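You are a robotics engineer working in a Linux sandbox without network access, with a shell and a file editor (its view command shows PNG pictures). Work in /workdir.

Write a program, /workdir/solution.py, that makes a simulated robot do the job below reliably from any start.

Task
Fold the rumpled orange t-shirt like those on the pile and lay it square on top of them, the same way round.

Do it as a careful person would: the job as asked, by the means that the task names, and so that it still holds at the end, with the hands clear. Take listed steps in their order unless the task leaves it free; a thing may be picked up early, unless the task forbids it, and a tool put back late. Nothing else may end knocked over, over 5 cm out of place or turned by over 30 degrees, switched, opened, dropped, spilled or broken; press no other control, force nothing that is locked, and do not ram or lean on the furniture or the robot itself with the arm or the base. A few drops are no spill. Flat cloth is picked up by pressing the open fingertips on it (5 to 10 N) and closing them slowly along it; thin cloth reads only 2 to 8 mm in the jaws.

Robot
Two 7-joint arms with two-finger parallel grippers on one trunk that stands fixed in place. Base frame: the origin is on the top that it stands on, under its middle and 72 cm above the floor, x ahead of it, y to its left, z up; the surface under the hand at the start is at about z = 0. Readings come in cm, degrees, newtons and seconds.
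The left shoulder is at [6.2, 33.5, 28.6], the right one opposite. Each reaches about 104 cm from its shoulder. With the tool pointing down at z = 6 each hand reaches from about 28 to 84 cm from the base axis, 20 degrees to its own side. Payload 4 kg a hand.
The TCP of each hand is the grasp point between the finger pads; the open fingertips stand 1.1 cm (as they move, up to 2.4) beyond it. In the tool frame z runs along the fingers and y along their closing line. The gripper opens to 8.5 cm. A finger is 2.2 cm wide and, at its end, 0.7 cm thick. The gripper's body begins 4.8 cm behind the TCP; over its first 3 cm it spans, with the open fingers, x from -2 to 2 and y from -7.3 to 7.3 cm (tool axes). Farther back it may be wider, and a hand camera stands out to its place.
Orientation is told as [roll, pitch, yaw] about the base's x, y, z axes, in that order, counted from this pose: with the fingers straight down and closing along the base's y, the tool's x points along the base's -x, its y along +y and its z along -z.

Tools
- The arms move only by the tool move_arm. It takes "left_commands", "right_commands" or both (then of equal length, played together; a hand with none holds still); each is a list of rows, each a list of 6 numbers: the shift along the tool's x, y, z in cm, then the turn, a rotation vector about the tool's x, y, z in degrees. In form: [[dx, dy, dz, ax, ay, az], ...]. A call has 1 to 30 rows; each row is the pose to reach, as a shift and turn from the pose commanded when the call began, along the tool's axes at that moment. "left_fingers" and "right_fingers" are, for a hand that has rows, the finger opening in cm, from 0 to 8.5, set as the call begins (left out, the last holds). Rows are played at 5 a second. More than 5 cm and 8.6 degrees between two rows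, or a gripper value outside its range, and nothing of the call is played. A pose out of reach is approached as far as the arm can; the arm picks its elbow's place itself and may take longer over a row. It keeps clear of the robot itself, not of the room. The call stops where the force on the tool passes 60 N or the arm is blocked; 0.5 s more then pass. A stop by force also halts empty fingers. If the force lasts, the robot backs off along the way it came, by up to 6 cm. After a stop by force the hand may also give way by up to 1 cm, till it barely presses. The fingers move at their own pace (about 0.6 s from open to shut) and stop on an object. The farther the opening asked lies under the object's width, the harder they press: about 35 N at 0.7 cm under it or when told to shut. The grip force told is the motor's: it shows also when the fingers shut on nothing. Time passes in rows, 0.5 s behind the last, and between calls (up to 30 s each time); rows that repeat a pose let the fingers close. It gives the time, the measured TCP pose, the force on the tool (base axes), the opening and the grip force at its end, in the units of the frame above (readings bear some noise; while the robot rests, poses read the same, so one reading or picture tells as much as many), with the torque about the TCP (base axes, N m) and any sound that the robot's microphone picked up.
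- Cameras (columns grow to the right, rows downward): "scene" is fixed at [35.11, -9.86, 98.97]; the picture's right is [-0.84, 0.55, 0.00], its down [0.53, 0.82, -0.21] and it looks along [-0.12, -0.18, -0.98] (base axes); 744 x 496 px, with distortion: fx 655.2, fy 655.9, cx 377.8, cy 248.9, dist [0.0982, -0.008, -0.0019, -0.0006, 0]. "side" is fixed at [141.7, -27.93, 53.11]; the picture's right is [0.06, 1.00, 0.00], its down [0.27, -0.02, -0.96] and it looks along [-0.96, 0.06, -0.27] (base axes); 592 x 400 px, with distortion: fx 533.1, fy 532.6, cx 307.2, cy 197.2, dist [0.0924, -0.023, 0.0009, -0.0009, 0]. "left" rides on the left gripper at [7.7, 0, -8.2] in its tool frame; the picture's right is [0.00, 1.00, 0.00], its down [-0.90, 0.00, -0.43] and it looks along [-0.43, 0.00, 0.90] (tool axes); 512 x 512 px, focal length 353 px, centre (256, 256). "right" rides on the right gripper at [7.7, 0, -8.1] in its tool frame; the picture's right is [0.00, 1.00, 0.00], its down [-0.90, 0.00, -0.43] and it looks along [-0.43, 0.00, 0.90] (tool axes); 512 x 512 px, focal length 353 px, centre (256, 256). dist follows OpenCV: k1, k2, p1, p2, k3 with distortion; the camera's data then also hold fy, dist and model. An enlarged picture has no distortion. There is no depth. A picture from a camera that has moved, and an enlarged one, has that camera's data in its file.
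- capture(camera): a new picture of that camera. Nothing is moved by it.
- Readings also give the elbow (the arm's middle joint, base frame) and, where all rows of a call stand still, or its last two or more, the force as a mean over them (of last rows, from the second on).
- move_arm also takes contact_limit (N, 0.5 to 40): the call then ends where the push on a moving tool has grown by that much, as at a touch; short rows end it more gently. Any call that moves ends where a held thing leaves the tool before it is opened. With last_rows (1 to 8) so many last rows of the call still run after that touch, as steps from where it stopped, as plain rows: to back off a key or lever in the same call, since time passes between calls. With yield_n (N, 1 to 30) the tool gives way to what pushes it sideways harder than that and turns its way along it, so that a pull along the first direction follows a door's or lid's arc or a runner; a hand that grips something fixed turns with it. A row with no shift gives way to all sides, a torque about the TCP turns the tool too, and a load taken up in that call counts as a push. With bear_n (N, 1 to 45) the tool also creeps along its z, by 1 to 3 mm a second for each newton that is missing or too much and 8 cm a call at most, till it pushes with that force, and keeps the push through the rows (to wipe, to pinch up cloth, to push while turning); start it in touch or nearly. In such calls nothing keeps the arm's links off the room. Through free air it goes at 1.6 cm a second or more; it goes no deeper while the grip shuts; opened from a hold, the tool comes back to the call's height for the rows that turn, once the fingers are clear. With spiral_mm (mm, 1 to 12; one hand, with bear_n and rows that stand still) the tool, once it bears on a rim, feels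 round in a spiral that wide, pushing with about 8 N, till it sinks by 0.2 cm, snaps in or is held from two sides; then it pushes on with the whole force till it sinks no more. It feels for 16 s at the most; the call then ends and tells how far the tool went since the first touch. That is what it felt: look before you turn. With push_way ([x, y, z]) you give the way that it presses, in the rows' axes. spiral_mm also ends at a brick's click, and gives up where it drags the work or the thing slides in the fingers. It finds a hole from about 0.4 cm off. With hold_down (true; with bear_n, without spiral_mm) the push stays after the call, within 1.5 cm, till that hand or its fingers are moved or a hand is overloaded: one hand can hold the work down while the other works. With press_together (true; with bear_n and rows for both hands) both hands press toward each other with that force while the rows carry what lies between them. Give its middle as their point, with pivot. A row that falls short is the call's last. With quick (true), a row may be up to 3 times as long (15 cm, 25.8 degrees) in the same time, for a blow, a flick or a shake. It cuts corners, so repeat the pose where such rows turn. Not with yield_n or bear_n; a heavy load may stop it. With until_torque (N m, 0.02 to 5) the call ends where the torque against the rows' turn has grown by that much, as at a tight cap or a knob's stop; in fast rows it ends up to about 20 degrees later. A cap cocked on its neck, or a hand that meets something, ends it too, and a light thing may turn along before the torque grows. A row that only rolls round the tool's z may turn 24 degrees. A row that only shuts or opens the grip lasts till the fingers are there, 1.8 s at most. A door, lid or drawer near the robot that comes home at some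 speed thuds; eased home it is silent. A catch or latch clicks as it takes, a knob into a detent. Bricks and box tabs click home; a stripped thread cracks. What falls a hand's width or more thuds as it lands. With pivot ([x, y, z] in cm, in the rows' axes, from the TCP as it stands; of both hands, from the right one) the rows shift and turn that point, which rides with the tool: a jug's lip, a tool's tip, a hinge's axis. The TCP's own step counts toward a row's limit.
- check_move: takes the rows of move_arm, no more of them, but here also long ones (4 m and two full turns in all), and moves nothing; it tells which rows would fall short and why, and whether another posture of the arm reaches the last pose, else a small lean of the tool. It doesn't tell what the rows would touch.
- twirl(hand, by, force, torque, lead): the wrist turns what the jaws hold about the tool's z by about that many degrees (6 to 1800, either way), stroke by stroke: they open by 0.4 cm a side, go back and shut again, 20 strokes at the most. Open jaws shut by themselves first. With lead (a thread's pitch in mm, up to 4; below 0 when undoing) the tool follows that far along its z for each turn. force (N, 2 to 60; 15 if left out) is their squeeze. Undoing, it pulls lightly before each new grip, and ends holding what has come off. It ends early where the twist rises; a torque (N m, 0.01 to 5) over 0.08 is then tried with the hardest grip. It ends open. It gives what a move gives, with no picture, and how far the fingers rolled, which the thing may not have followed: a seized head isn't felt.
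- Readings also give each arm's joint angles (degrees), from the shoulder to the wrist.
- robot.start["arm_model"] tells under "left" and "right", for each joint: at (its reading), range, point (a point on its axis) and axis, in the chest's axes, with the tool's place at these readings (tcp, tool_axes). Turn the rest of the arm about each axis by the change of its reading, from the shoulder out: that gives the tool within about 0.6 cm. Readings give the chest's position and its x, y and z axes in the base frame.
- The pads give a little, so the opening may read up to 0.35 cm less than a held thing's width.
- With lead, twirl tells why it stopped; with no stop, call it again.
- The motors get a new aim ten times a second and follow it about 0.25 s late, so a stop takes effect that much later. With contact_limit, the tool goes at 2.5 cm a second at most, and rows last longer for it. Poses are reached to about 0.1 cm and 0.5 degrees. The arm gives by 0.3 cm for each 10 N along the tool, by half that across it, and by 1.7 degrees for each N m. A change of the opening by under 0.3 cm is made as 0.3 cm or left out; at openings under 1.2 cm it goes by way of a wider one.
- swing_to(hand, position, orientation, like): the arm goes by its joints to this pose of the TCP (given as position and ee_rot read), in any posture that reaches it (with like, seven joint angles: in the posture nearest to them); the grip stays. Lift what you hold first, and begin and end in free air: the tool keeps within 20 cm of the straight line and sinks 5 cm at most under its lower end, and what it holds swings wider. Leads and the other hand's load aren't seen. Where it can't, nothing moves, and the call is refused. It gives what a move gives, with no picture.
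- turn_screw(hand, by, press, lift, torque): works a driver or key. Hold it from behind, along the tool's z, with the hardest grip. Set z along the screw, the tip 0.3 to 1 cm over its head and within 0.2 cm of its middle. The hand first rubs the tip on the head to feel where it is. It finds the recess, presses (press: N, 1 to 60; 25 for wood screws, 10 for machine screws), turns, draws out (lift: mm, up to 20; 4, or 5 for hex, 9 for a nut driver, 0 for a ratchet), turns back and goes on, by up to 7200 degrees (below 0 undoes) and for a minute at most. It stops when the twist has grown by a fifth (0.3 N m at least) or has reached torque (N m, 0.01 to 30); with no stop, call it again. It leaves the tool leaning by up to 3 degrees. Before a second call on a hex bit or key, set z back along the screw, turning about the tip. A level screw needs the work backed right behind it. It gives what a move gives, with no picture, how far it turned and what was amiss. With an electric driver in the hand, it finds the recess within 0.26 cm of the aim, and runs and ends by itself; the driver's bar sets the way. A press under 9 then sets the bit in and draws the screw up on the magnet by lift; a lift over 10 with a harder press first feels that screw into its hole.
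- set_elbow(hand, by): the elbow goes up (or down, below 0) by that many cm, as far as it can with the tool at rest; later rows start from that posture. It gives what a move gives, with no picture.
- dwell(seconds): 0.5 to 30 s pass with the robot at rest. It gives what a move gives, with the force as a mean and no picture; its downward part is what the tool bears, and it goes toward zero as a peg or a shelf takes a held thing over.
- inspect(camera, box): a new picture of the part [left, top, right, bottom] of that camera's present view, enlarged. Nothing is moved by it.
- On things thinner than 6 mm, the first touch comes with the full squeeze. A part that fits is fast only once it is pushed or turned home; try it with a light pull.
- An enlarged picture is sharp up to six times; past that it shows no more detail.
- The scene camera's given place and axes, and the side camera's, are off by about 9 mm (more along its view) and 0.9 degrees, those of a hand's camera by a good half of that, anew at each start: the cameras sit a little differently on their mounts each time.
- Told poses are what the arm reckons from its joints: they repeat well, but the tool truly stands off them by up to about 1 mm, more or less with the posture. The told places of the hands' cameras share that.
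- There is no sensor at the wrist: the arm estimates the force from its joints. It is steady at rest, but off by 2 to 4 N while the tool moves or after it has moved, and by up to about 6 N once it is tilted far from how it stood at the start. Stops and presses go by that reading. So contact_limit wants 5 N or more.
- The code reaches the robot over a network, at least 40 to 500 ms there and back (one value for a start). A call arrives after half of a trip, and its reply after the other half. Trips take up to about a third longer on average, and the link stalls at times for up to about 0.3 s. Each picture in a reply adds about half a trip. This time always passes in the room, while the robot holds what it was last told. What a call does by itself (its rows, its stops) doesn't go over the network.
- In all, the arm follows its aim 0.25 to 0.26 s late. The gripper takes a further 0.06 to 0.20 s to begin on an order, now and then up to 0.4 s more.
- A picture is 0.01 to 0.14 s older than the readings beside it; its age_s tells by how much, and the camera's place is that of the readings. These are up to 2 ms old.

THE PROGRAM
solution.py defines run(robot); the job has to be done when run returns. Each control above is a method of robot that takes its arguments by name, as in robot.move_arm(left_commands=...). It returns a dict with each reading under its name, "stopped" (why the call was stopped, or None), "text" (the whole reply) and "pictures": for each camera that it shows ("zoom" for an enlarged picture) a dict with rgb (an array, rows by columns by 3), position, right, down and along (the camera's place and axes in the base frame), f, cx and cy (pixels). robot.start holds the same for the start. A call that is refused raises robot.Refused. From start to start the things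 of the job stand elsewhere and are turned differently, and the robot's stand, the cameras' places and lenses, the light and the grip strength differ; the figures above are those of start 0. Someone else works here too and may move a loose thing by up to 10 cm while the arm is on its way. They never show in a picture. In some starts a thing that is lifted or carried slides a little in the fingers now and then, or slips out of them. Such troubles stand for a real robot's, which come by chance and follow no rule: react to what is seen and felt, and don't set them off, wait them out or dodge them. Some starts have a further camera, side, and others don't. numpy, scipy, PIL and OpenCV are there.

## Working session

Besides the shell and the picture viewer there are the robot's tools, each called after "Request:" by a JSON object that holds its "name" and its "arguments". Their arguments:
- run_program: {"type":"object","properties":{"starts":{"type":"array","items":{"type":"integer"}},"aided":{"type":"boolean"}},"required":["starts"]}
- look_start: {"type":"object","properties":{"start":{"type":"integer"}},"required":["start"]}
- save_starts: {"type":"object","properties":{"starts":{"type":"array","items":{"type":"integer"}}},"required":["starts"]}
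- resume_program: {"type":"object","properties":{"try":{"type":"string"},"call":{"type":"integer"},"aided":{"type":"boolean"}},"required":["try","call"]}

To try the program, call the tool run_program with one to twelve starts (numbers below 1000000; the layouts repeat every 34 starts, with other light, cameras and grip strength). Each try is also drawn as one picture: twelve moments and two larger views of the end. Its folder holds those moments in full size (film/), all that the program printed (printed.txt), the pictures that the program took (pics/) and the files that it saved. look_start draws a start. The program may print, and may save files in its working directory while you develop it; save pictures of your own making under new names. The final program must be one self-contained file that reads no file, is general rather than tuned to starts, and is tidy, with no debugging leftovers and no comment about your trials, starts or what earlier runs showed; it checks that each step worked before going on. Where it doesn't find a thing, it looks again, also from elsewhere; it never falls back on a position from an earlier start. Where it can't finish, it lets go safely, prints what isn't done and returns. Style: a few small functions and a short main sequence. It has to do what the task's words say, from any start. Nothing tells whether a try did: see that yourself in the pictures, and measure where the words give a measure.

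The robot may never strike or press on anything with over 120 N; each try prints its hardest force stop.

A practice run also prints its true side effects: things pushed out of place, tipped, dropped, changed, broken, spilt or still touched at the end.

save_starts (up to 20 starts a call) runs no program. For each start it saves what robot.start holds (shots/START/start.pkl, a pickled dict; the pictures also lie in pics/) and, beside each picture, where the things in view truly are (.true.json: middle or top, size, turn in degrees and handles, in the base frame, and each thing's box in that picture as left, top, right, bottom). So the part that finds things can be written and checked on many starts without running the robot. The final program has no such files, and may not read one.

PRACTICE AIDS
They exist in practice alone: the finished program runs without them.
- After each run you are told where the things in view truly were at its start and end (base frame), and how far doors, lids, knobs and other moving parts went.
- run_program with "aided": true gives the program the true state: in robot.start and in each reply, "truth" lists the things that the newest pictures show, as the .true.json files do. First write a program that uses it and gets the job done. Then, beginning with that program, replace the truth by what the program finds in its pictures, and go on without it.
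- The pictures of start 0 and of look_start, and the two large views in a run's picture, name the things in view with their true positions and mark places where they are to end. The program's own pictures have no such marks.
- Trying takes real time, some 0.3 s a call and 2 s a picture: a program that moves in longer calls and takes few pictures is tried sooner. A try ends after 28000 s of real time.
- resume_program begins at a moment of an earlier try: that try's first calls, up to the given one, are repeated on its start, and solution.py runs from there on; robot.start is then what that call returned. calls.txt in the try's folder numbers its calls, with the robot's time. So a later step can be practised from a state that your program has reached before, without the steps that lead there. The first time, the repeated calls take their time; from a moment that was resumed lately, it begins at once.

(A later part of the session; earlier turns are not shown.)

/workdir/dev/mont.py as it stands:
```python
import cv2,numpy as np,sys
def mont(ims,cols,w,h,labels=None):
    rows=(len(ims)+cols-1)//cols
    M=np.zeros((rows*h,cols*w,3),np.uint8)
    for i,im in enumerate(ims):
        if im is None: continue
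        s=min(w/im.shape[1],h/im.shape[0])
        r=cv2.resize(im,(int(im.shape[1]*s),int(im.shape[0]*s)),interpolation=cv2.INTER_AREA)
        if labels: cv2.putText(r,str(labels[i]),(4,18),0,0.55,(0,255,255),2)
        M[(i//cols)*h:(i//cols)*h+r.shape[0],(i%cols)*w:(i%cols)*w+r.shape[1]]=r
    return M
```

View /workdir/dev/side.png

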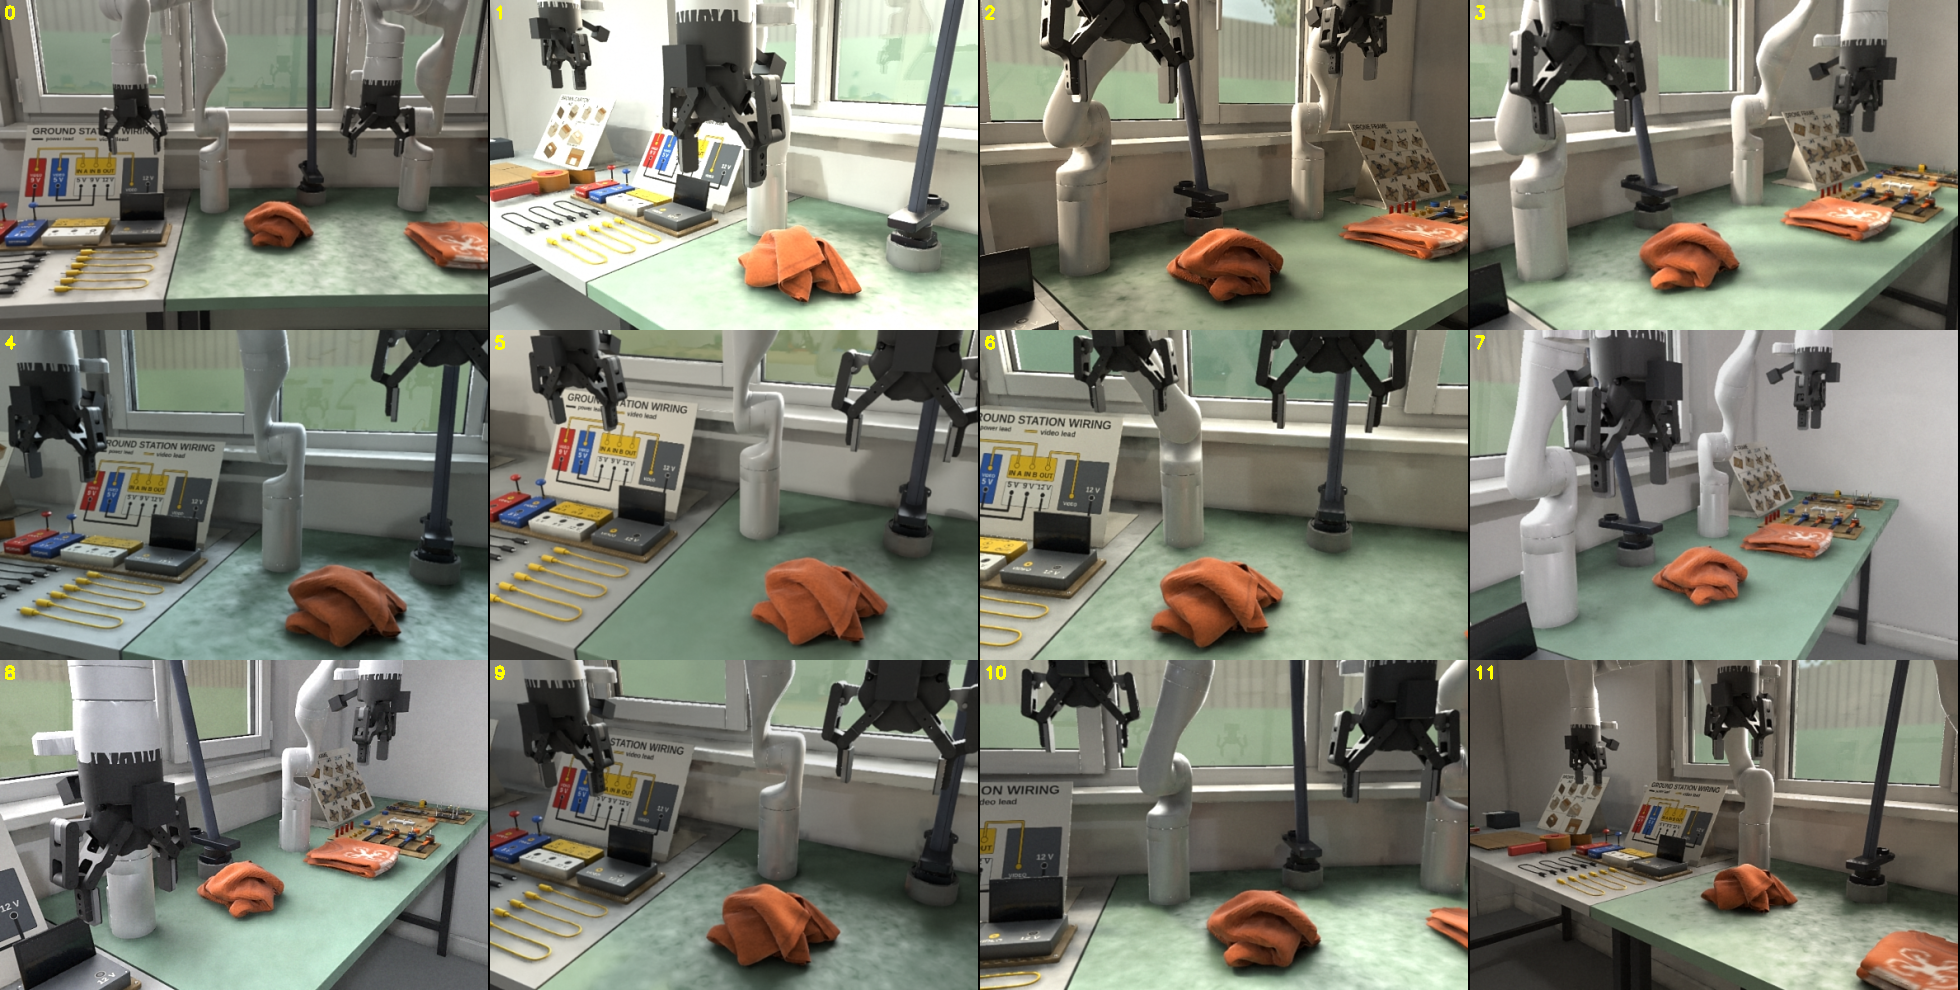

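```bash
cd /workdir; python3 -c "
import pickle,json,numpy as np
for i in range(34):
    d=pickle.load(open(f'shots/{i}/start.pkl','rb'))
    t=json.load(open(f'shots/{i}/pics/000_scene.true.json'))['things']
    s=t[0];p=t[1] if len(t)>1 else {}
    oc=np.array(s['own_corners']);v=oc[3]-oc[2]
    print(i,s['centre'],round(np.degrees(np.arctan2(v[1],v[0]))),s['neck'],s['top_z'],s['lies_open'],'|',p.get('centre'),p.get('size'),p.get('yaw'),p.get('foot_top_z'))
for i in range(34):
    d=pickle.load(open(f'shots/{i}/start.pkl','rb'))
    print(i,len(d['pictures']),d['pictures']['scene']['position'],d['pictures']['scene']['f'],d['left_position'],d['right_position'],d['left_ee_rot'],d['right_ee_rot'],d['arm_model']['left']['point'][0],d['arm_model']['right']['point'][0])
"
```

```text
0 [26.2, -14.8, 3.3] 114 [20.0, -16.1, 0.2] 9.2 0.17 | [37.0, 32.3, 3.1] [21.5, 24.4, 2.1] 91.0 [2.1, 4.1]
1 [20.8, -14.1, 3.3] 80 [14.9, -11.7, 0.2] 9.2 0.17 | None None None None
2 [28.6, -15.0, 3.3] 104 [22.3, -15.3, 0.2] 9.2 0.17 | None None None None
3 [26.9, -13.9, 3.3] 76 [21.2, -11.1, 0.2] 9.2 0.18 | [37.0, 32.3, 3.1] [21.5, 24.4, 2.1] 91.0 [2.1, 4.1]
4 [26.3, -16.2, 3.3] 109 [20.0, -16.9, 0.2] 9.2 0.18 | None None None None
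5 [29.7, -14.0, 3.3] 97 [23.4, -13.4, 0.2] 9.2 0.18 | None None None None
6 [31.0, -18.9, 3.3] 105 [24.7, -19.3, 0.2] 9.2 0.18 | None None None None
7 [24.7, -7.2, 3.3] 85 [18.7, -5.3, 0.2] 9.2 0.18 | None None None None
8 [15.9, -7.8, 3.3] 90 [9.7, -6.5, 0.2] 9.2 0.17 | None None None None
9 [29.5, -25.1, 3.3] 99 [23.2, -24.7, 0.2] 9.2 0.17 | [37.0, 22.3, 3.1] [21.5, 24.4, 2.1] 91.0 [2.1, 4.1]
10 [30.7, -16.3, 3.3] 115 [24.5, -17.7, 0.2] 9.2 0.17 | None None None None
11 [23.9, -21.0, 3.3] 103 [17.6, -21.2, 0.2] 9.2 0.17 | None None None None
12 [23.0, -14.9, 3.3] 88 [16.8, -13.3, 0.2] 9.2 0.17 | None None None None
13 [36.6, -16.1, 3.3] 94 [30.3, -15.3, 0.2] 9.2 0.18 | None None None None
14 [32.8, -14.6, 3.3] 74 [27.2, -11.7, 0.2] 9.2 0.18 | [37.0, 32.3, 3.1] [21.5, 24.4, 2.1] 91.0 [2.1, 4.1]
15 [21.1, -7.9, 3.3] 73 [15.6, -4.8, 0.2] 9.2 0.17 | None None None None
16 [28.4, -14.8, 3.3] 72 [22.9, -11.7, 0.2] 9.2 0.18 | None None None None
17 [32.3, -20.2, 3.3] 97 [26.0, -19.7, 0.2] 9.2 0.17 | [37.0, 22.3, 3.1] [21.5, 24.4, 2.1] 91.0 [2.1, 4.1]
18 [30.1, -27.4, 3.3] 86 [24.1, -25.6, 0.2] 9.2 0.18 | [37.0, 22.3, 3.1] [21.5, 24.4, 2.1] 91.0 [2.1, 4.1]
19 [25.2, -13.7, 3.3] 104 [18.9, -14.0, 0.2] 9.2 0.18 | None None None None
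20 [25.2, -29.5, 3.3] 118 [19.1, -31.3, 0.2] 9.2 0.17 | [32.0, 17.3, 3.1] [21.5, 24.4, 2.1] 91.0 [2.1, 4.1]
21 [27.3, -7.4, 3.3] 82 [21.4, -5.2, 0.2] 9.2 0.18 | None None None None
22 [34.7, -13.7, 3.3] 118 [28.6, -15.4, 0.2] 9.2 0.17 | [37.0, 32.3, 3.1] [21.5, 24.4, 2.1] 91.0 [2.1, 4.1]
23 [29.9, -9.7, 3.3] 102 [23.5, -9.6, 0.2] 9.2 0.17 | None None None None
24 [32.6, -7.2, 3.3] 88 [26.4, -5.6, 0.2] 9.2 0.18 | None None None None
25 [26.1, -16.7, 3.3] 104 [19.8, -16.9, 0.2] 9.2 0.17 | None None None None
26 [23.3, -29.5, 3.3] 120 [17.3, -31.5, 0.2] 9.2 0.17 | [32.0, 17.3, 3.1] [21.5, 24.4, 2.1] 91.0 [2.1, 4.1]
27 [37.1, -19.3, 3.3] 89 [30.9, -17.8, 0.2] 9.1 0.17 | [37.0, 22.3, 3.1] [21.5, 24.4, 2.1] 91.0 [2.1, 4.1]
28 [27.2, -22.8, 3.3] 102 [20.9, -22.8, 0.2] 9.2 0.17 | [32.0, 17.3, 3.1] [21.5, 24.4, 2.1] 91.0 [2.1, 4.1]
29 [21.3, -13.7, 3.3] 102 [14.9, -13.6, 0.2] 9.2 0.18 | None None None None
30 [29.0, -7.7, 3.3] 97 [22.7, -7.1, 0.2] 9.2 0.17 | None None None None
31 [28.9, -15.8, 3.3] 108 [22.6, -16.4, 0.2] 9.2 0.17 | None None None None
32 [31.2, -20.0, 3.3] 80 [25.4, -17.6, 0.2] 9.2 0.18 | None None None None
33 [28.6, -6.8, 3.3] 94 [22.3, -5.9, 0.2] 9.1 0.17 | None None None None
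0 4 [35.11 -9.86 98.97] 655.2 [54.28, 2.3, 31.3] [43.32, -49.45, 29.28] [0.0, 0.0, 0.0] [0.0, -0.1, 0.0] [6.0, 33.0, -12.83] [6.0, -33.0, -12.83]
1 4 [ -9.19 -19.59 134.09] 655.2 [54.33, -0.52, 29.06] [40.8, -56.09, 35.62] [0.0, 0.0, 0.0] [0.0, 0.1, 0.0] [6.0, 33.0, -12.83] [6.0, -33.0, -12.83]
2 4 [ -5.58  -8.97 124.13] 655.2 [45.92, -2.4, 37.23] [49.17, -44.37, 33.03] [0.0, 0.0, 0.0] [0.0, -0.1, 0.0] [6.0, 33.0, -12.83] [6.0, -33.0, -12.83]
3 4 [ 30.65 -27.86  98.12] 655.2 [54.31, 2.25, 29.3] [44.66, -45.75, 32.85] [0.0, 0.0, 0.0] [0.0, 0.0, 0.0] [6.0, 33.0, -12.83] [6.0, -33.0, -12.83]
4 4 [  7.23 -41.    98.36] 577.9 [45.82, -4.0, 37.24] [49.54, -54.14, 28.01] [0.0, 0.0, 0.0] [0.0, 0.0, 0.0] [6.0, 33.0, -12.83] [6.0, -33.0, -12.83]
5 4 [ 16.54 -26.09  98.36] 655.2 [45.88, -3.29, 37.23] [42.07, -48.61, 34.36] [0.0, 0.0, 0.0] [-0.1, 0.0, 0.1] [6.0, 33.0, -12.83] [6.0, -33.0, -12.83]
6 4 [  8.95 -21.11  89.9 ] 655.2 [45.92, -2.32, 37.26] [34.38, -30.5, 35.59] [0.0, 0.0, 0.0] [-0.2, 0.1, 0.0] [6.0, 33.0, -12.83] [6.0, -33.0, -12.83]
7 4 [ 20.65 -36.75 101.65] 655.2 [45.96, 1.2, 37.19] [42.72, -53.14, 32.61] [0.0, 0.0, 0.0] [-0.1, 0.1, 0.2] [6.0, 33.0, -12.83] [6.0, -33.0, -12.83]
8 4 [11.69  0.86 97.1 ] 370.7 [45.79, -4.31, 37.24] [44.22, -60.9, 29.03] [0.0, 0.0, 0.0] [0.0, 0.0, 0.0] [6.0, 33.0, -12.83] [6.0, -33.0, -12.83]
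9 4 [ 16.83 -24.15  94.66] 655.2 [45.65, -5.31, 37.2] [47.26, -50.15, 30.52] [0.0, 0.1, 0.0] [0.1, -0.1, 0.0] [6.0, 33.0, -12.83] [6.0, -33.0, -12.83]
10 4 [ 47.78 -18.37  93.7 ] 655.2 [54.11, -5.15, 29.38] [40.35, -42.52, 35.12] [0.1, 0.0, 0.0] [0.0, 0.0, -0.1] [6.0, 33.0, -12.83] [6.0, -33.0, -12.83]
11 4 [ 36.58 -31.4  101.01] 655.2 [45.55, -6.08, 37.25] [43.54, -61.37, 29.63] [0.0, 0.0, 0.0] [0.0, 0.0, 0.0] [6.0, 33.0, -12.83] [6.0, -33.0, -12.83]
12 4 [ 10.06 -15.38  97.07] 655.2 [45.68, -5.66, 37.24] [37.42, -44.6, 33.27] [0.0, -0.1, 0.0] [-0.1, 0.1, -0.1] [6.0, 33.0, -12.83] [6.0, -33.0, -12.83]
13 4 [ 37.55 -18.77  96.11] 655.2 [54.35, 1.24, 30.99] [47.38, -39.01, 33.37] [0.0, 0.0, 0.0] [0.0, -0.1, 0.1] [6.0, 33.0, -12.83] [6.0, -33.0, -12.83]
14 4 [ 54.2  -25.13  90.52] 655.2 [45.77, 4.19, 36.14] [47.04, -37.17, 28.63] [0.0, 0.0, -0.1] [0.0, -0.1, 0.0] [6.0, 33.0, -12.83] [6.0, -33.0, -12.83]
15 4 [  6.48 -35.77 102.04] 575.2 [45.9, -2.69, 37.25] [46.08, -59.48, 26.43] [0.0, 0.0, 0.0] [0.0, 0.0, 0.0] [6.0, 33.0, -12.83] [6.0, -33.0, -12.83]
16 4 [  7.02 -19.83  97.55] 655.2 [45.45, -6.8, 37.22] [40.36, -47.42, 37.06] [0.0, 0.0, 0.0] [0.1, 0.1, 0.0] [6.0, 33.0, -12.83] [6.0, -33.0, -12.83]
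17 4 [ 24.61 -12.77  94.68] 515.8 [53.75, -8.01, 28.84] [47.66, -52.34, 30.75] [0.0, 0.0, 0.0] [0.0, 0.0, 0.0] [6.0, 33.0, -12.83] [6.0, -33.0, -12.83]
18 4 [ 42.07 -41.33  94.37] 655.2 [53.51, -9.56, 26.45] [35.61, -48.62, 35.7] [0.0, 0.0, 0.0] [0.0, 0.0, 0.0] [6.0, 33.0, -12.83] [6.0, -33.0, -12.83]
19 4 [  3.66 -39.57  99.98] 557.4 [45.49, -6.16, 37.23] [40.72, -57.75, 34.16] [-0.1, 0.0, -0.1] [0.1, -0.1, 0.0] [6.0, 33.0, -12.83] [6.0, -33.0, -12.83]
20 4 [ 19.83 -14.58  93.06] 478.4 [45.28, -7.74, 33.59] [42.47, -50.51, 34.66] [0.1, 0.0, 0.0] [0.0, -0.1, -0.1] [6.0, 33.0, -12.83] [6.0, -33.0, -12.83]
21 4 [13.64  3.08 91.53] 563.0 [46.0, -0.33, 37.26] [39.47, -41.89, 31.03] [-0.1, 0.0, 0.0] [0.0, -0.1, -0.1] [6.0, 33.0, -12.83] [6.0, -33.0, -12.83]
22 4 [ -3.17 -33.84 126.48] 655.2 [54.24, 3.06, 30.37] [51.64, -42.84, 30.35] [0.0, 0.0, 0.0] [-0.1, 0.0, 0.0] [6.0, 33.0, -12.83] [6.0, -33.0, -12.83]
23 4 [  6.31 -50.68  94.99] 591.7 [54.25, -2.89, 30.69] [51.01, -58.46, 26.41] [0.0, 0.0, 0.0] [0.0, 0.0, 0.0] [6.0, 33.0, -12.83] [6.0, -33.0, -12.83]
24 4 [13.03 -4.22 93.64] 512.1 [45.82, 3.42, 37.3] [41.21, -35.47, 29.85] [0.0, 0.0, 0.0] [0.0, 0.0, -0.1] [6.0, 33.0, -12.83] [6.0, -33.0, -12.83]
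25 4 [  0.14 -27.13  92.87] 655.2 [45.93, 2.04, 37.23] [52.89, -51.54, 27.08] [0.0, 0.0, 0.0] [-0.1, 0.1, 0.0] [6.0, 33.0, -12.83] [6.0, -33.0, -12.83]
26 4 [12.8  -7.51 97.14] 476.8 [45.96, -0.93, 37.23] [40.75, -57.34, 36.5] [0.0, 0.0, 0.0] [0.0, 0.0, 0.0] [6.0, 33.0, -12.83] [6.0, -33.0, -12.83]
27 4 [ 25.59 -34.5   95.93] 655.2 [54.06, -5.21, 28.64] [38.68, -50.37, 31.48] [-0.1, 0.1, 0.1] [0.0, 0.0, 0.0] [6.0, 33.0, -12.83] [6.0, -33.0, -12.83]
28 4 [ 13.62 -33.31  97.13] 655.2 [36.94, -7.15, 37.25] [40.53, -60.28, 32.43] [0.0, 0.0, 0.0] [0.0, 0.0, -0.1] [6.0, 33.0, -12.83] [6.0, -33.0, -12.83]
29 4 [ 15.84 -15.57  98.08] 455.2 [45.98, -1.17, 37.23] [40.0, -48.2, 34.89] [0.0, 0.0, 0.0] [-0.1, 0.1, 0.0] [6.0, 33.0, -12.83] [6.0, -33.0, -12.83]
30 4 [ 36.71 -20.93  92.96] 655.2 [45.94, 2.92, 37.31] [35.61, -29.1, 36.78] [-0.1, -0.1, 0.0] [0.0, 0.0, 0.0] [6.0, 33.0, -12.83] [6.0, -33.0, -12.83]
31 4 [12.68 -9.16 93.21] 638.9 [46.01, 1.13, 37.05] [40.32, -36.48, 30.69] [-0.1, -0.1, 0.0] [0.0, 0.0, -0.1] [6.0, 33.0, -12.83] [6.0, -33.0, -12.83]
32 4 [  7.01 -11.57  93.45] 600.3 [45.82, -4.03, 37.26] [35.8, -51.47, 33.45] [0.0, 0.0, 0.0] [0.0, 0.0, 0.0] [6.0, 33.0, -12.83] [6.0, -33.0, -12.83]
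33 4 [ 25.73 -31.79  96.27] 655.2 [54.31, -2.09, 28.87] [40.39, -45.58, 28.16] [0.0, 0.0, 0.0] [-0.1, -0.1, 0.0] [6.0, 33.0, -12.83] [6.0, -33.0, -12.83]
```

```bash
cd /workdir; cat > dev/lib0.py <<'E'
import numpy as np, cv2, time
from scipy.spatial.transform import Rotation as Rot
R0=np.diag([-1.,1,-1])
def ori(roll=0,pitch=0,yaw=0): return Rot.from_euler('xyz',[roll,pitch,yaw],degrees=True).as_matrix()@R0
class Bot:
    def __init__(s,robot):
        s.r=robot; s.last=robot.start; s.cmd={}
        for h in('left','right'): s.sync(h)
    def sync(s,h): s.cmd[h]=(np.array(s.last[h+'_position'],float),ori(*s.last[h+'_ee_rot']))
    def move(s,left=None,right=None,step=4.5,turn=8,fing={},hold=0,**kw):
        goals={h:g for h,g in(('left',left),('right',right)) if g is not None}
        n=1
        G={}
        for h,g in goals.items():
            p0,Ra=s.cmd[h]; p=np.array(g[0],float); Rb=Ra if g[1] is None else g[1]
            rv=Rot.from_matrix(Ra.T@Rb).as_rotvec(degrees=True)
            n=max(n,int(np.ceil(np.linalg.norm(p-p0)/step)),int(np.ceil(np.linalg.norm(rv)/turn)))
            G[h]=(p0,Ra,p,rv)
        ts=list(np.arange(1,n+1)/n)+[1]*hold
        while ts:
            part,ts=ts[:30],ts[30:]
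            a={}
            for h,(p0,Ra,p,rv) in G.items():
                pc,Rc=s.cmd[h]; rows=[]
                for t in part:
                    pp=p0+t*(p-p0); RR=Ra@Rot.from_rotvec(rv*t,degrees=True).as_matrix()
                    rows.append([*map(float,Rc.T@(pp-pc)),*map(float,Rot.from_matrix(Rc.T@RR).as_rotvec(degrees=True))])
                a[h+'_commands']=rows; s.cmd[h]=(pp,RR)
                if h in fing: a[h+'_fingers']=fing[h]
            t0=time.time()
            s.last=s.r.move_arm(**a,**kw)
            for h in G:
                err=np.linalg.norm(np.array(s.last[h+'_position'])-s.cmd[h][0])
                print('  mv',h,s.last[h+'_position'],s.last[h+'_ee_rot'],'err %.2f'%err,'F',s.last[h+'_ft_force'],'w',s.last[h+'_width'],'stop',s.last['stopped'],'t',s.last['clock'],'real %.1f'%(time.time()-t0),list(s.last['pictures']))
                if s.last['stopped'] or err>1.5 or 'bear_n' in kw: s.sync(h)
            if s.last['stopped']: break
        return s.last
E
cat > solution.py <<'E'
import sys,os
print(os.getcwd(), os.listdir('.'))
sys.path.insert(0,'/workdir/dev')
from lib0 import *
def run(robot):
    print(dir(robot))
    b=Bot(robot)
    r=b.move(left=([37,32,35],ori(0,25.5,0)),right=([30,-15,35],ori(0,25.5,0)))
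    print(r['text'])
    print(r.keys())
    for c in('left','right'):
        t=time.time();robot.capture(camera=c);print(time.time()-t)
    b.move(left=([37,32,20],ori(0,25.5,0)),right=([30,-15,20],ori(0,25.5,0)))
    for c in('left','right'):robot.capture(camera=c)
    b.move(left=([37,12,10],ori(60,0,0)),right=([28,-14,14],ori(0,0,90)))
    robot.capture(camera='left')
    b.move(right=([28,-14,5],None))
    b.move(right=([28,-14,5],None),fing={'right':0},hold=3)
    b.move(left=([45,32,30],ori()),right=([35,-14,40],None))
    for c in('scene','side'):robot.capture(camera=c)
    b.move(right=([40,-14,65],None))
    for c in('scene','side'):robot.capture(camera=c)
E
```

```text
(no output)
```

Request:
{"name": "run_program", "arguments": {"starts": [0], "aided": true}}

```text
start 0: the program ran to its end; ended at 24 s after 16 calls; force stops 0; side effects: club tee is still touched; picture: runs/003_start0/film.png
truly, at the start (base frame, cm): orange t-shirt middle [26.2, -14.8, 3.3], its own corners (two of the hem, then the upper outer ends) [[27.3, -9.8, 3.5], [28.9, -11.7, 0.1], [26.7, -18.8, 0.1], [20.3, -4.3, 1.1]], the middle of its top edge [20.0, -16.1, 0.2], 17% lying open; folded orange t-shirt middle [37.0, 32.3, 3.1], turned 91.0 degrees
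truly, at the end (base frame, cm): orange t-shirt middle [37.6, -12.9, 44.9], its own corners (two of the hem, then the upper outer ends) [[38.0, -9.3, 51.3], [39.2, -3.4, 36.7], [39.1, -15.8, 26.4], [30.6, -9.3, 41.3]], the middle of its top edge [33.9, -11.1, 35.5], 11% lying open; folded orange t-shirt middle [37.0, 32.3, 3.1], turned 91.0 degrees; folded orange t-shirt middle [36.2, 31.8, 1.0], turned 89.0 degrees; blue motor arm middle [44.7, 56.6, 3.5], turned 90.0 degrees; thumb nut middle [27.5, 50.2, 1.2], turned -90.0 degrees; orange motor arm middle [50.5, 56.6, 3.5], turned 90.0 degrees; arm parts board middle [36.8, 56.2, 1.1], turned 90.0 degrees; orange motor arm middle [38.9, 56.6, 3.5], turned 90.0 degrees; thumb nut middle [27.5, 54.2, 1.2], turned -90.0 degrees; blue motor arm middle [33.1, 56.6, 3.5], turned 90.0 degrees; red spacer middle [22.5, 50.2, 2.1], turned 90.0 degrees; red spacer middle [22.5, 54.2, 2.1], turned 90.0 degrees; thumb nut middle [27.5, 58.2, 1.2], turned -90.0 degrees; red spacer middle [22.5, 58.2, 2.1], turned 90.0 degrees; thumb nut middle [27.5, 62.2, 1.2], turned -90.0 degrees; red spacer middle [22.5, 62.2, 2.1], turned 90.0 degrees
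F [-0.4, 1.2, 0.0] w 8.52 stop None t 3.5 real 3.2 []
  mv right [29.99, -15.06, 34.99] [0.2, 25.2, 0.2] err 0.06 F [0.4, -0.2, 0.0] w 8.52 stop None t 3.5 real 3.2 []
clock: 3.5
left_position: [37.07, 31.86, 34.99]
left_ee_rot: [0.0, 25.6, 0.1]
left_ft_force: [-0.4, 1.2, 0.0]
left_moment: [-0.19, -0.21, -0.02]
left_width: 8.52
left_finger_force: 0.1
left_joint angles: [-14.8, 20.6, -23.5, 80.7, 4.2, 105.7, 170.9]
left_elbow: [19.9, 37.31, 68.09]
right_position: [29.99, -15.06, 34.99]
right_ee_rot: [0.2, 25.2, 0.2]
right_ft_force: [0.4, -0.2, 0.0]
right_moment: [0.13, 0.14, 0.02]
right_width: 8.52
right_finger_force: 0.0
right_joint angles: [76.3, 28.3, 80.0, 88.9, -26.0, 111.4, -175.2]
right_elbow: [11.89, -13.29, 65.29]
left joints allow a turn about the tool's z of: [40.0, -360.0]
right joints allow a turn about the tool's z of: [10.0, -360.0]
chest position: [0.0, -0.02, 28.59]
chest axes: [[1.0, 0.0, 0.0], [0.0, 1.0, 0.0], [0.0, 0.0, 1.0]]
dict_keys(['stopped', 'text', 'clock', 'left_position', 'left_ee_rot', 'left_ft_force', 'left_moment', 'left_width', 'left_finger_force', 'left_joint angles', 'left_elbow', 'right_position', 'right_ee_rot', 'right_ft_force', 'right_moment', 'right_width', 'right_finger_force', 'right_joint angles', 'right_elbow', "left joints allow a turn about the tool's z of", "right joints allow a turn about the tool's z of", 'chest position', 'chest axes', 'truth', 'pictures'])
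1.3131887912750244
1.0723519325256348
  mv left [36.99, 31.98, 20.0] [0.0, 25.6, 0.1] err 0.02 F [-0.1, 0.3, -0.2] w 8.52 stop None t 7.1 real 2.1 []
  mv right [29.92, -15.04, 20.05] [0.1, 25.5, 0.2] err 0.10 F [0.1, -1.0, 1.9] w 8.52 stop None t 7.1 real 2.1 []
  mv left [37.03, 13.3, 10.71] [56.1, 1.6, 0.9] err 1.48 F [0.3, 0.7, 0.0] w 8.52 stop None t 11.2 real 2.9 []
  mv right [27.97, -14.0, 14.03] [-0.1, 0.0, 90.3] err 0.04 F [-1.3, 2.1, 0.9] w 8.52 stop None t 11.2 real 2.9 []
  mv right [27.98, -13.99, 4.97] [-0.1, 0.2, 90.1] err 0.04 F [-0.4, 0.3, 2.0] w 8.52 stop None t 12.9 real 4.8 []
  mv right [27.97, -14.01, 5.08] [-0.3, 0.1, 90.1] err 0.09 F [-1.5, -0.5, 2.4] w 1.36 stop None t 16.3 real 32.9 []
  mv left [45.23, 34.85, 29.06] [-3.9, 1.4, 0.6] err 3.01 F [-0.4, 0.4, -0.5] w 8.52 stop None t 19.0 real 24.2 []
  mv right [35.0, -13.98, 40.03] [-0.3, 0.1, 90.1] err 0.04 F [-0.5, 1.2, -0.3] w 1.36 stop None t 19.0 real 24.2 []
  mv right [37.54, -13.95, 52.92] [-0.1, 0.1, 90.2] err 12.33 F [1.1, 0.1, 0.9] w 1.36 stop None t 22.5 real 21.6 []
```

```bash
cd /workdir; ls -R runs/003_start0; head -c 1500 runs/003_start0/printed.txt; cat runs/003_start0/calls.txt | cut -c1-200
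```

```text
runs/003_start0:
calls.txt
film
film.png
pics
printed.txt
solution.py

runs/003_start0/film:
00_0s.png
01_7s.png
02_7s.png
03_13s.png
04_13s.png
05_19s.png
06_19s.png
07_19s.png
08_19s.png
09_23s.png
10_23s.png
11_24s.png

runs/003_start0/pics:
000_left.json
000_left.png
000_right.json
000_right.png
000_scene.json
000_scene.png
000_side.json
000_side.png
002_left.json
002_left.png
003_right.json
003_right.png
006_left.json
006_left.png
007_right.json
007_right.png
009_left.json
009_left.png
015_scene.json
015_scene.png
016_side.json
016_side.png
018_scene.json
018_scene.png
019_side.json
019_side.png
/workdir/runs/003_start0 ['.link', 'solution.py', 'printed.txt', 'pics']
['Refused', '__class__', '__delattr__', '__dict__', '__dir__', '__doc__', '__eq__', '__firstlineno__', '__format__', '__ge__', '__getattr__', '__getattribute__', '__getstate__', '__gt__', '__hash__', '__init__', '__init_subclass__', '__le__', '__lt__', '__module__', '__ne__', '__new__', '__reduce__', '__reduce_ex__', '__repr__', '__setattr__', '__sizeof__', '__static_attributes__', '__str__', '__subclasshook__', '__weakref__', '_answer', '_n', 'start']
  mv left [37.07, 31.86, 34.99] [0.0, 25.6, 0.1] err 0.16 F [-0.4, 1.2, 0.0] w 8.52 stop None t 3.5 real 3.2 []
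  mv right [29.99, -15.06, 34.99] [0.2, 25.2, 0.2] err 0.06 F [0.4, -0.2, 0.0] w 8.52 stop None t 3.5 real 3.2 []
clock: 3.5
left_position: [37.07, 31.86, 34.99]
left_ee_rot: [0.0, 25.6, 0.1]
left_ft_force: [-0.4, 1.2, 0.0]
left_moment: [-0.19, -0.21, -0.02]
left_width: 8.52
left_finger_force: 0.1
left_joint angles: [-14.8, 20.6, -23.5, 80.7, 4.2, 105.7, 170.9]
left_elbow: [19.9, 37.31, 68.09]
right_position: [29.99, -15.06, 34.99]
right_ee_rot: [0.2, 25.2, 0.2]
right_ft_force: [0.4, -0.2, 0.0]
right_moment: [0.13, 0.14, 0.02]
right_width: 8.52
right_finger_force: 0.0
right_joint angles: [76.3, 28.3, 80.0, 88.9, -26.0, 111.4, -175.2]
right_elbow: [11.89, -13.29, 65.29]
left joints allow a turn about the tool's z of: [40.0, -360.0]
right joints allow a turn about the tool's z of: [10.0, -360.0]
chest position: [0.0, -0.02, 28.59]
chest axes: [[1.01 3.5 s move_arm
2 3.8 s capture
3 4.3 s capture
4 7.1 s move_arm
5 7.4 s capture
6 7.9 s capture
7 11.2 s move_arm
8 11.5 s capture
9 12.9 s move_arm
10 16.3 s move_arm
11 19.0 s move_arm
12 19.3 s capture
13 19.7 s capture
14 22.5 s move_arm
15 22.9 s capture
16 23.4 s capture
```

View /workdir/runs/003_start0/film.png

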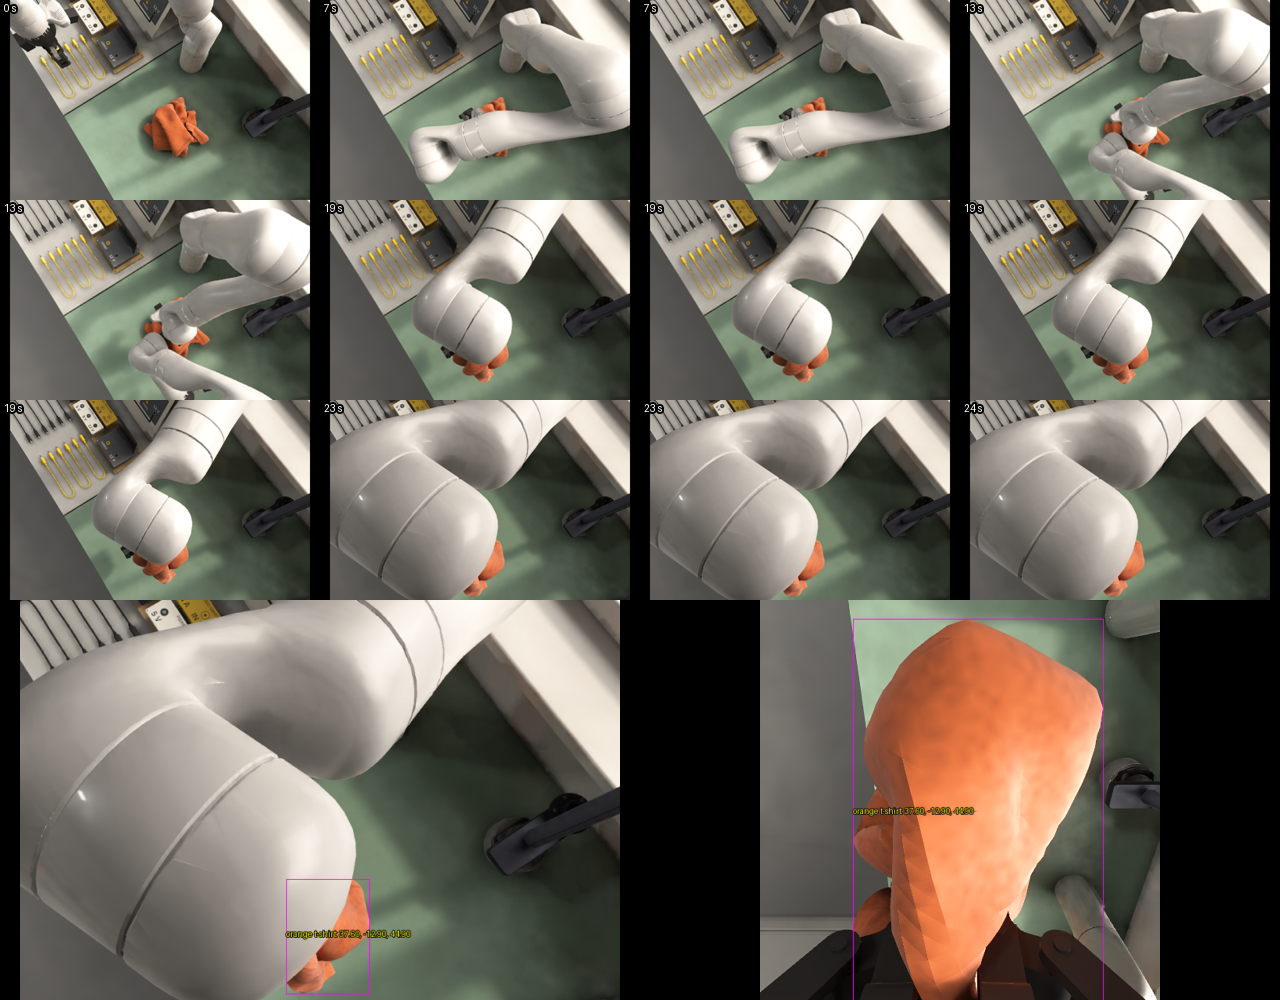

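```bash
cd /workdir/dev; cat > m.py <<'E'
#!/usr/bin/env python3
import sys,glob,os
sys.path.insert(0,'/workdir/dev')
from mont import *
out=sys.argv[1];cols=int(sys.argv[2]);w=int(sys.argv[3]);fs=sys.argv[4:]
ims=[cv2.imread(f) for f in fs]
h=max(int(w*i.shape[0]/i.shape[1]) for i in ims)
cv2.imwrite(out,mont(ims,cols,w,h,[os.path.basename(f)[:-4] for f in fs]))
E
chmod +x m.py; P=../runs/003_start0/pics; ./m.py v.png 3 600 $P/002_left.png $P/003_right.png $P/006_left.png $P/007_right.png $P/009_left.png $P/019_side.png
```

```text
(no output)
```

View /workdir/dev/v.png

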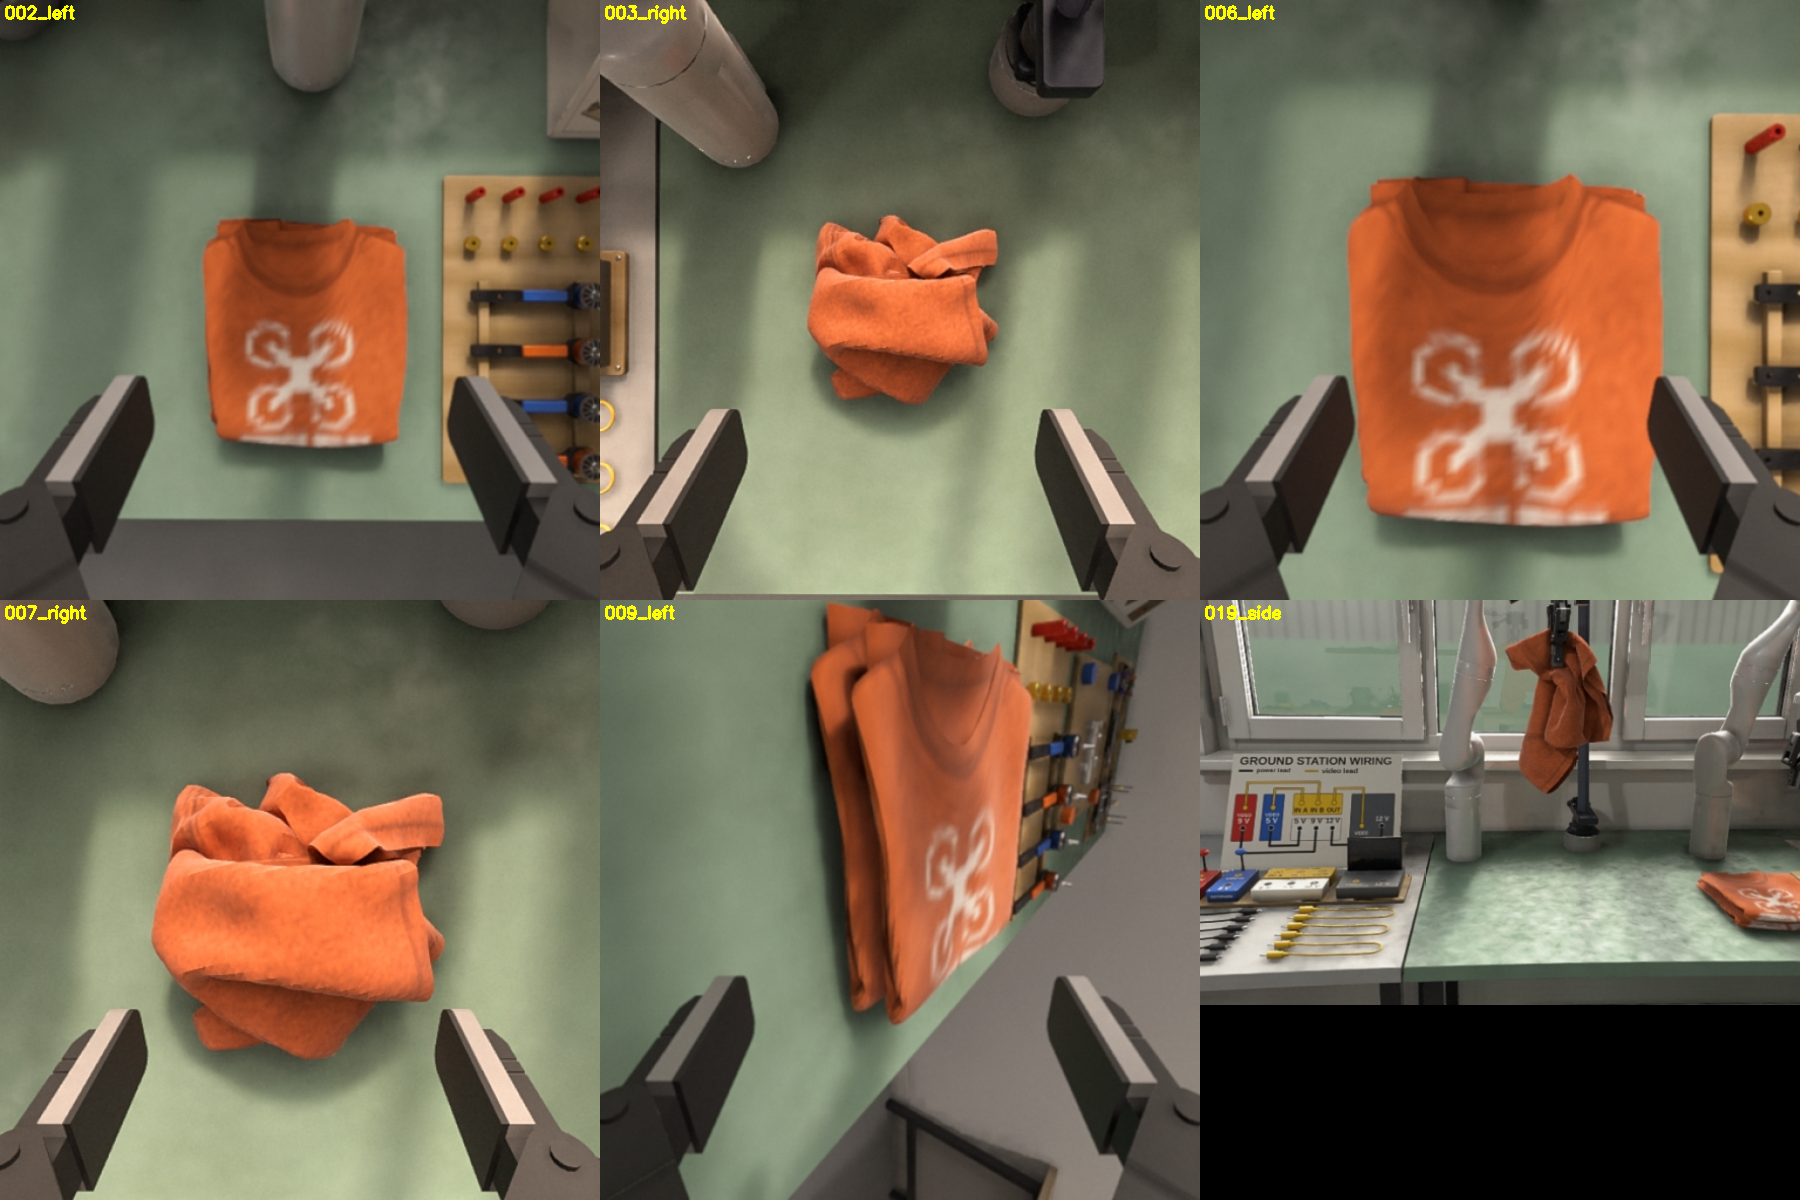

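```bash
cd /workdir; which gcc g++ cc clang; python3 -m pip list 2>/dev/null | head -40; cat > solution.py <<'E'
import sys,os
sys.path.insert(0,'/workdir/dev')
from lib0 import *
def tru(b):
    return [t for t in b.last['truth'] if t['name']=='orange t-shirt'][0]
def pinch(b,h,p,R,w=4.0):
    b.move(**{h:([p[0],p[1],p[2]+12],R)},fing={h:w})
    b.move(**{h:([p[0],p[1],max(p[2],0)+2.6],R)})
    if p[2]<2:
        b.move(**{h:([p[0],p[1],1],R)},step=0.8,contact_limit=7)
    b.move(**{h:(b.cmd[h][0],R)},fing={h:0},hold=1)
def run(robot):
    v=int(os.getcwd().split('start')[-1])//34
    b=Bot(robot)
    t=tru(b); print(t)
    oc=np.array(t['own_corners'])
    h='left'
    b.move(right=([45,-40,35],ori(0,0,120)),left=([40,0,30],ori(0,0,90)))
    if v in(0,2): pinch(b,h,oc[3]+[1,-1.5,-0.5],ori(0,0,90))
    elif v==1: pinch(b,h,[28.5,-8.5,2.1],ori(0,0,180))
    else: pinch(b,h,[35,-20,0.5],ori(0,0,90))
    b.move(left=([35,-5,30],None))
    robot.capture(camera='side')
    R=Rot.from_euler('y',-60,degrees=True).as_matrix()@b.cmd[h][1]
    b.move(left=([55,-5,70],R),right=([55,-50,35],Rot.from_euler('x',60,degrees=True).as_matrix()@ori(0,0,270)))
    b.last=robot.capture(camera='side');print(tru(b))
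    robot.capture(camera='right')
    if v>=2:
        Rc=b.cmd[h][1]
        up=Rc.T@np.array([0,0,-12.])
        rows=[[*map(float,up*k),0,0,0] for k in (1,1,0,0,1,1,0,0,1,1,0,0)]
        r=robot.move_arm(left_commands=rows,quick=True);print(r['clock'],r['stopped'])
        b.last=robot.capture(camera='side');print(tru(b))
        robot.capture(camera='right')
E
```

```text
which: no gcc in (/usr/local/sbin:/usr/local/bin:/usr/sbin:/usr/bin:/sbin:/bin)
which: no g++ in (/usr/local/sbin:/usr/local/bin:/usr/sbin:/usr/bin:/sbin:/bin)
which: no cc in (/usr/local/sbin:/usr/local/bin:/usr/sbin:/usr/bin:/sbin:/bin)
which: no clang in (/usr/local/sbin:/usr/local/bin:/usr/sbin:/usr/bin:/sbin:/bin)
```

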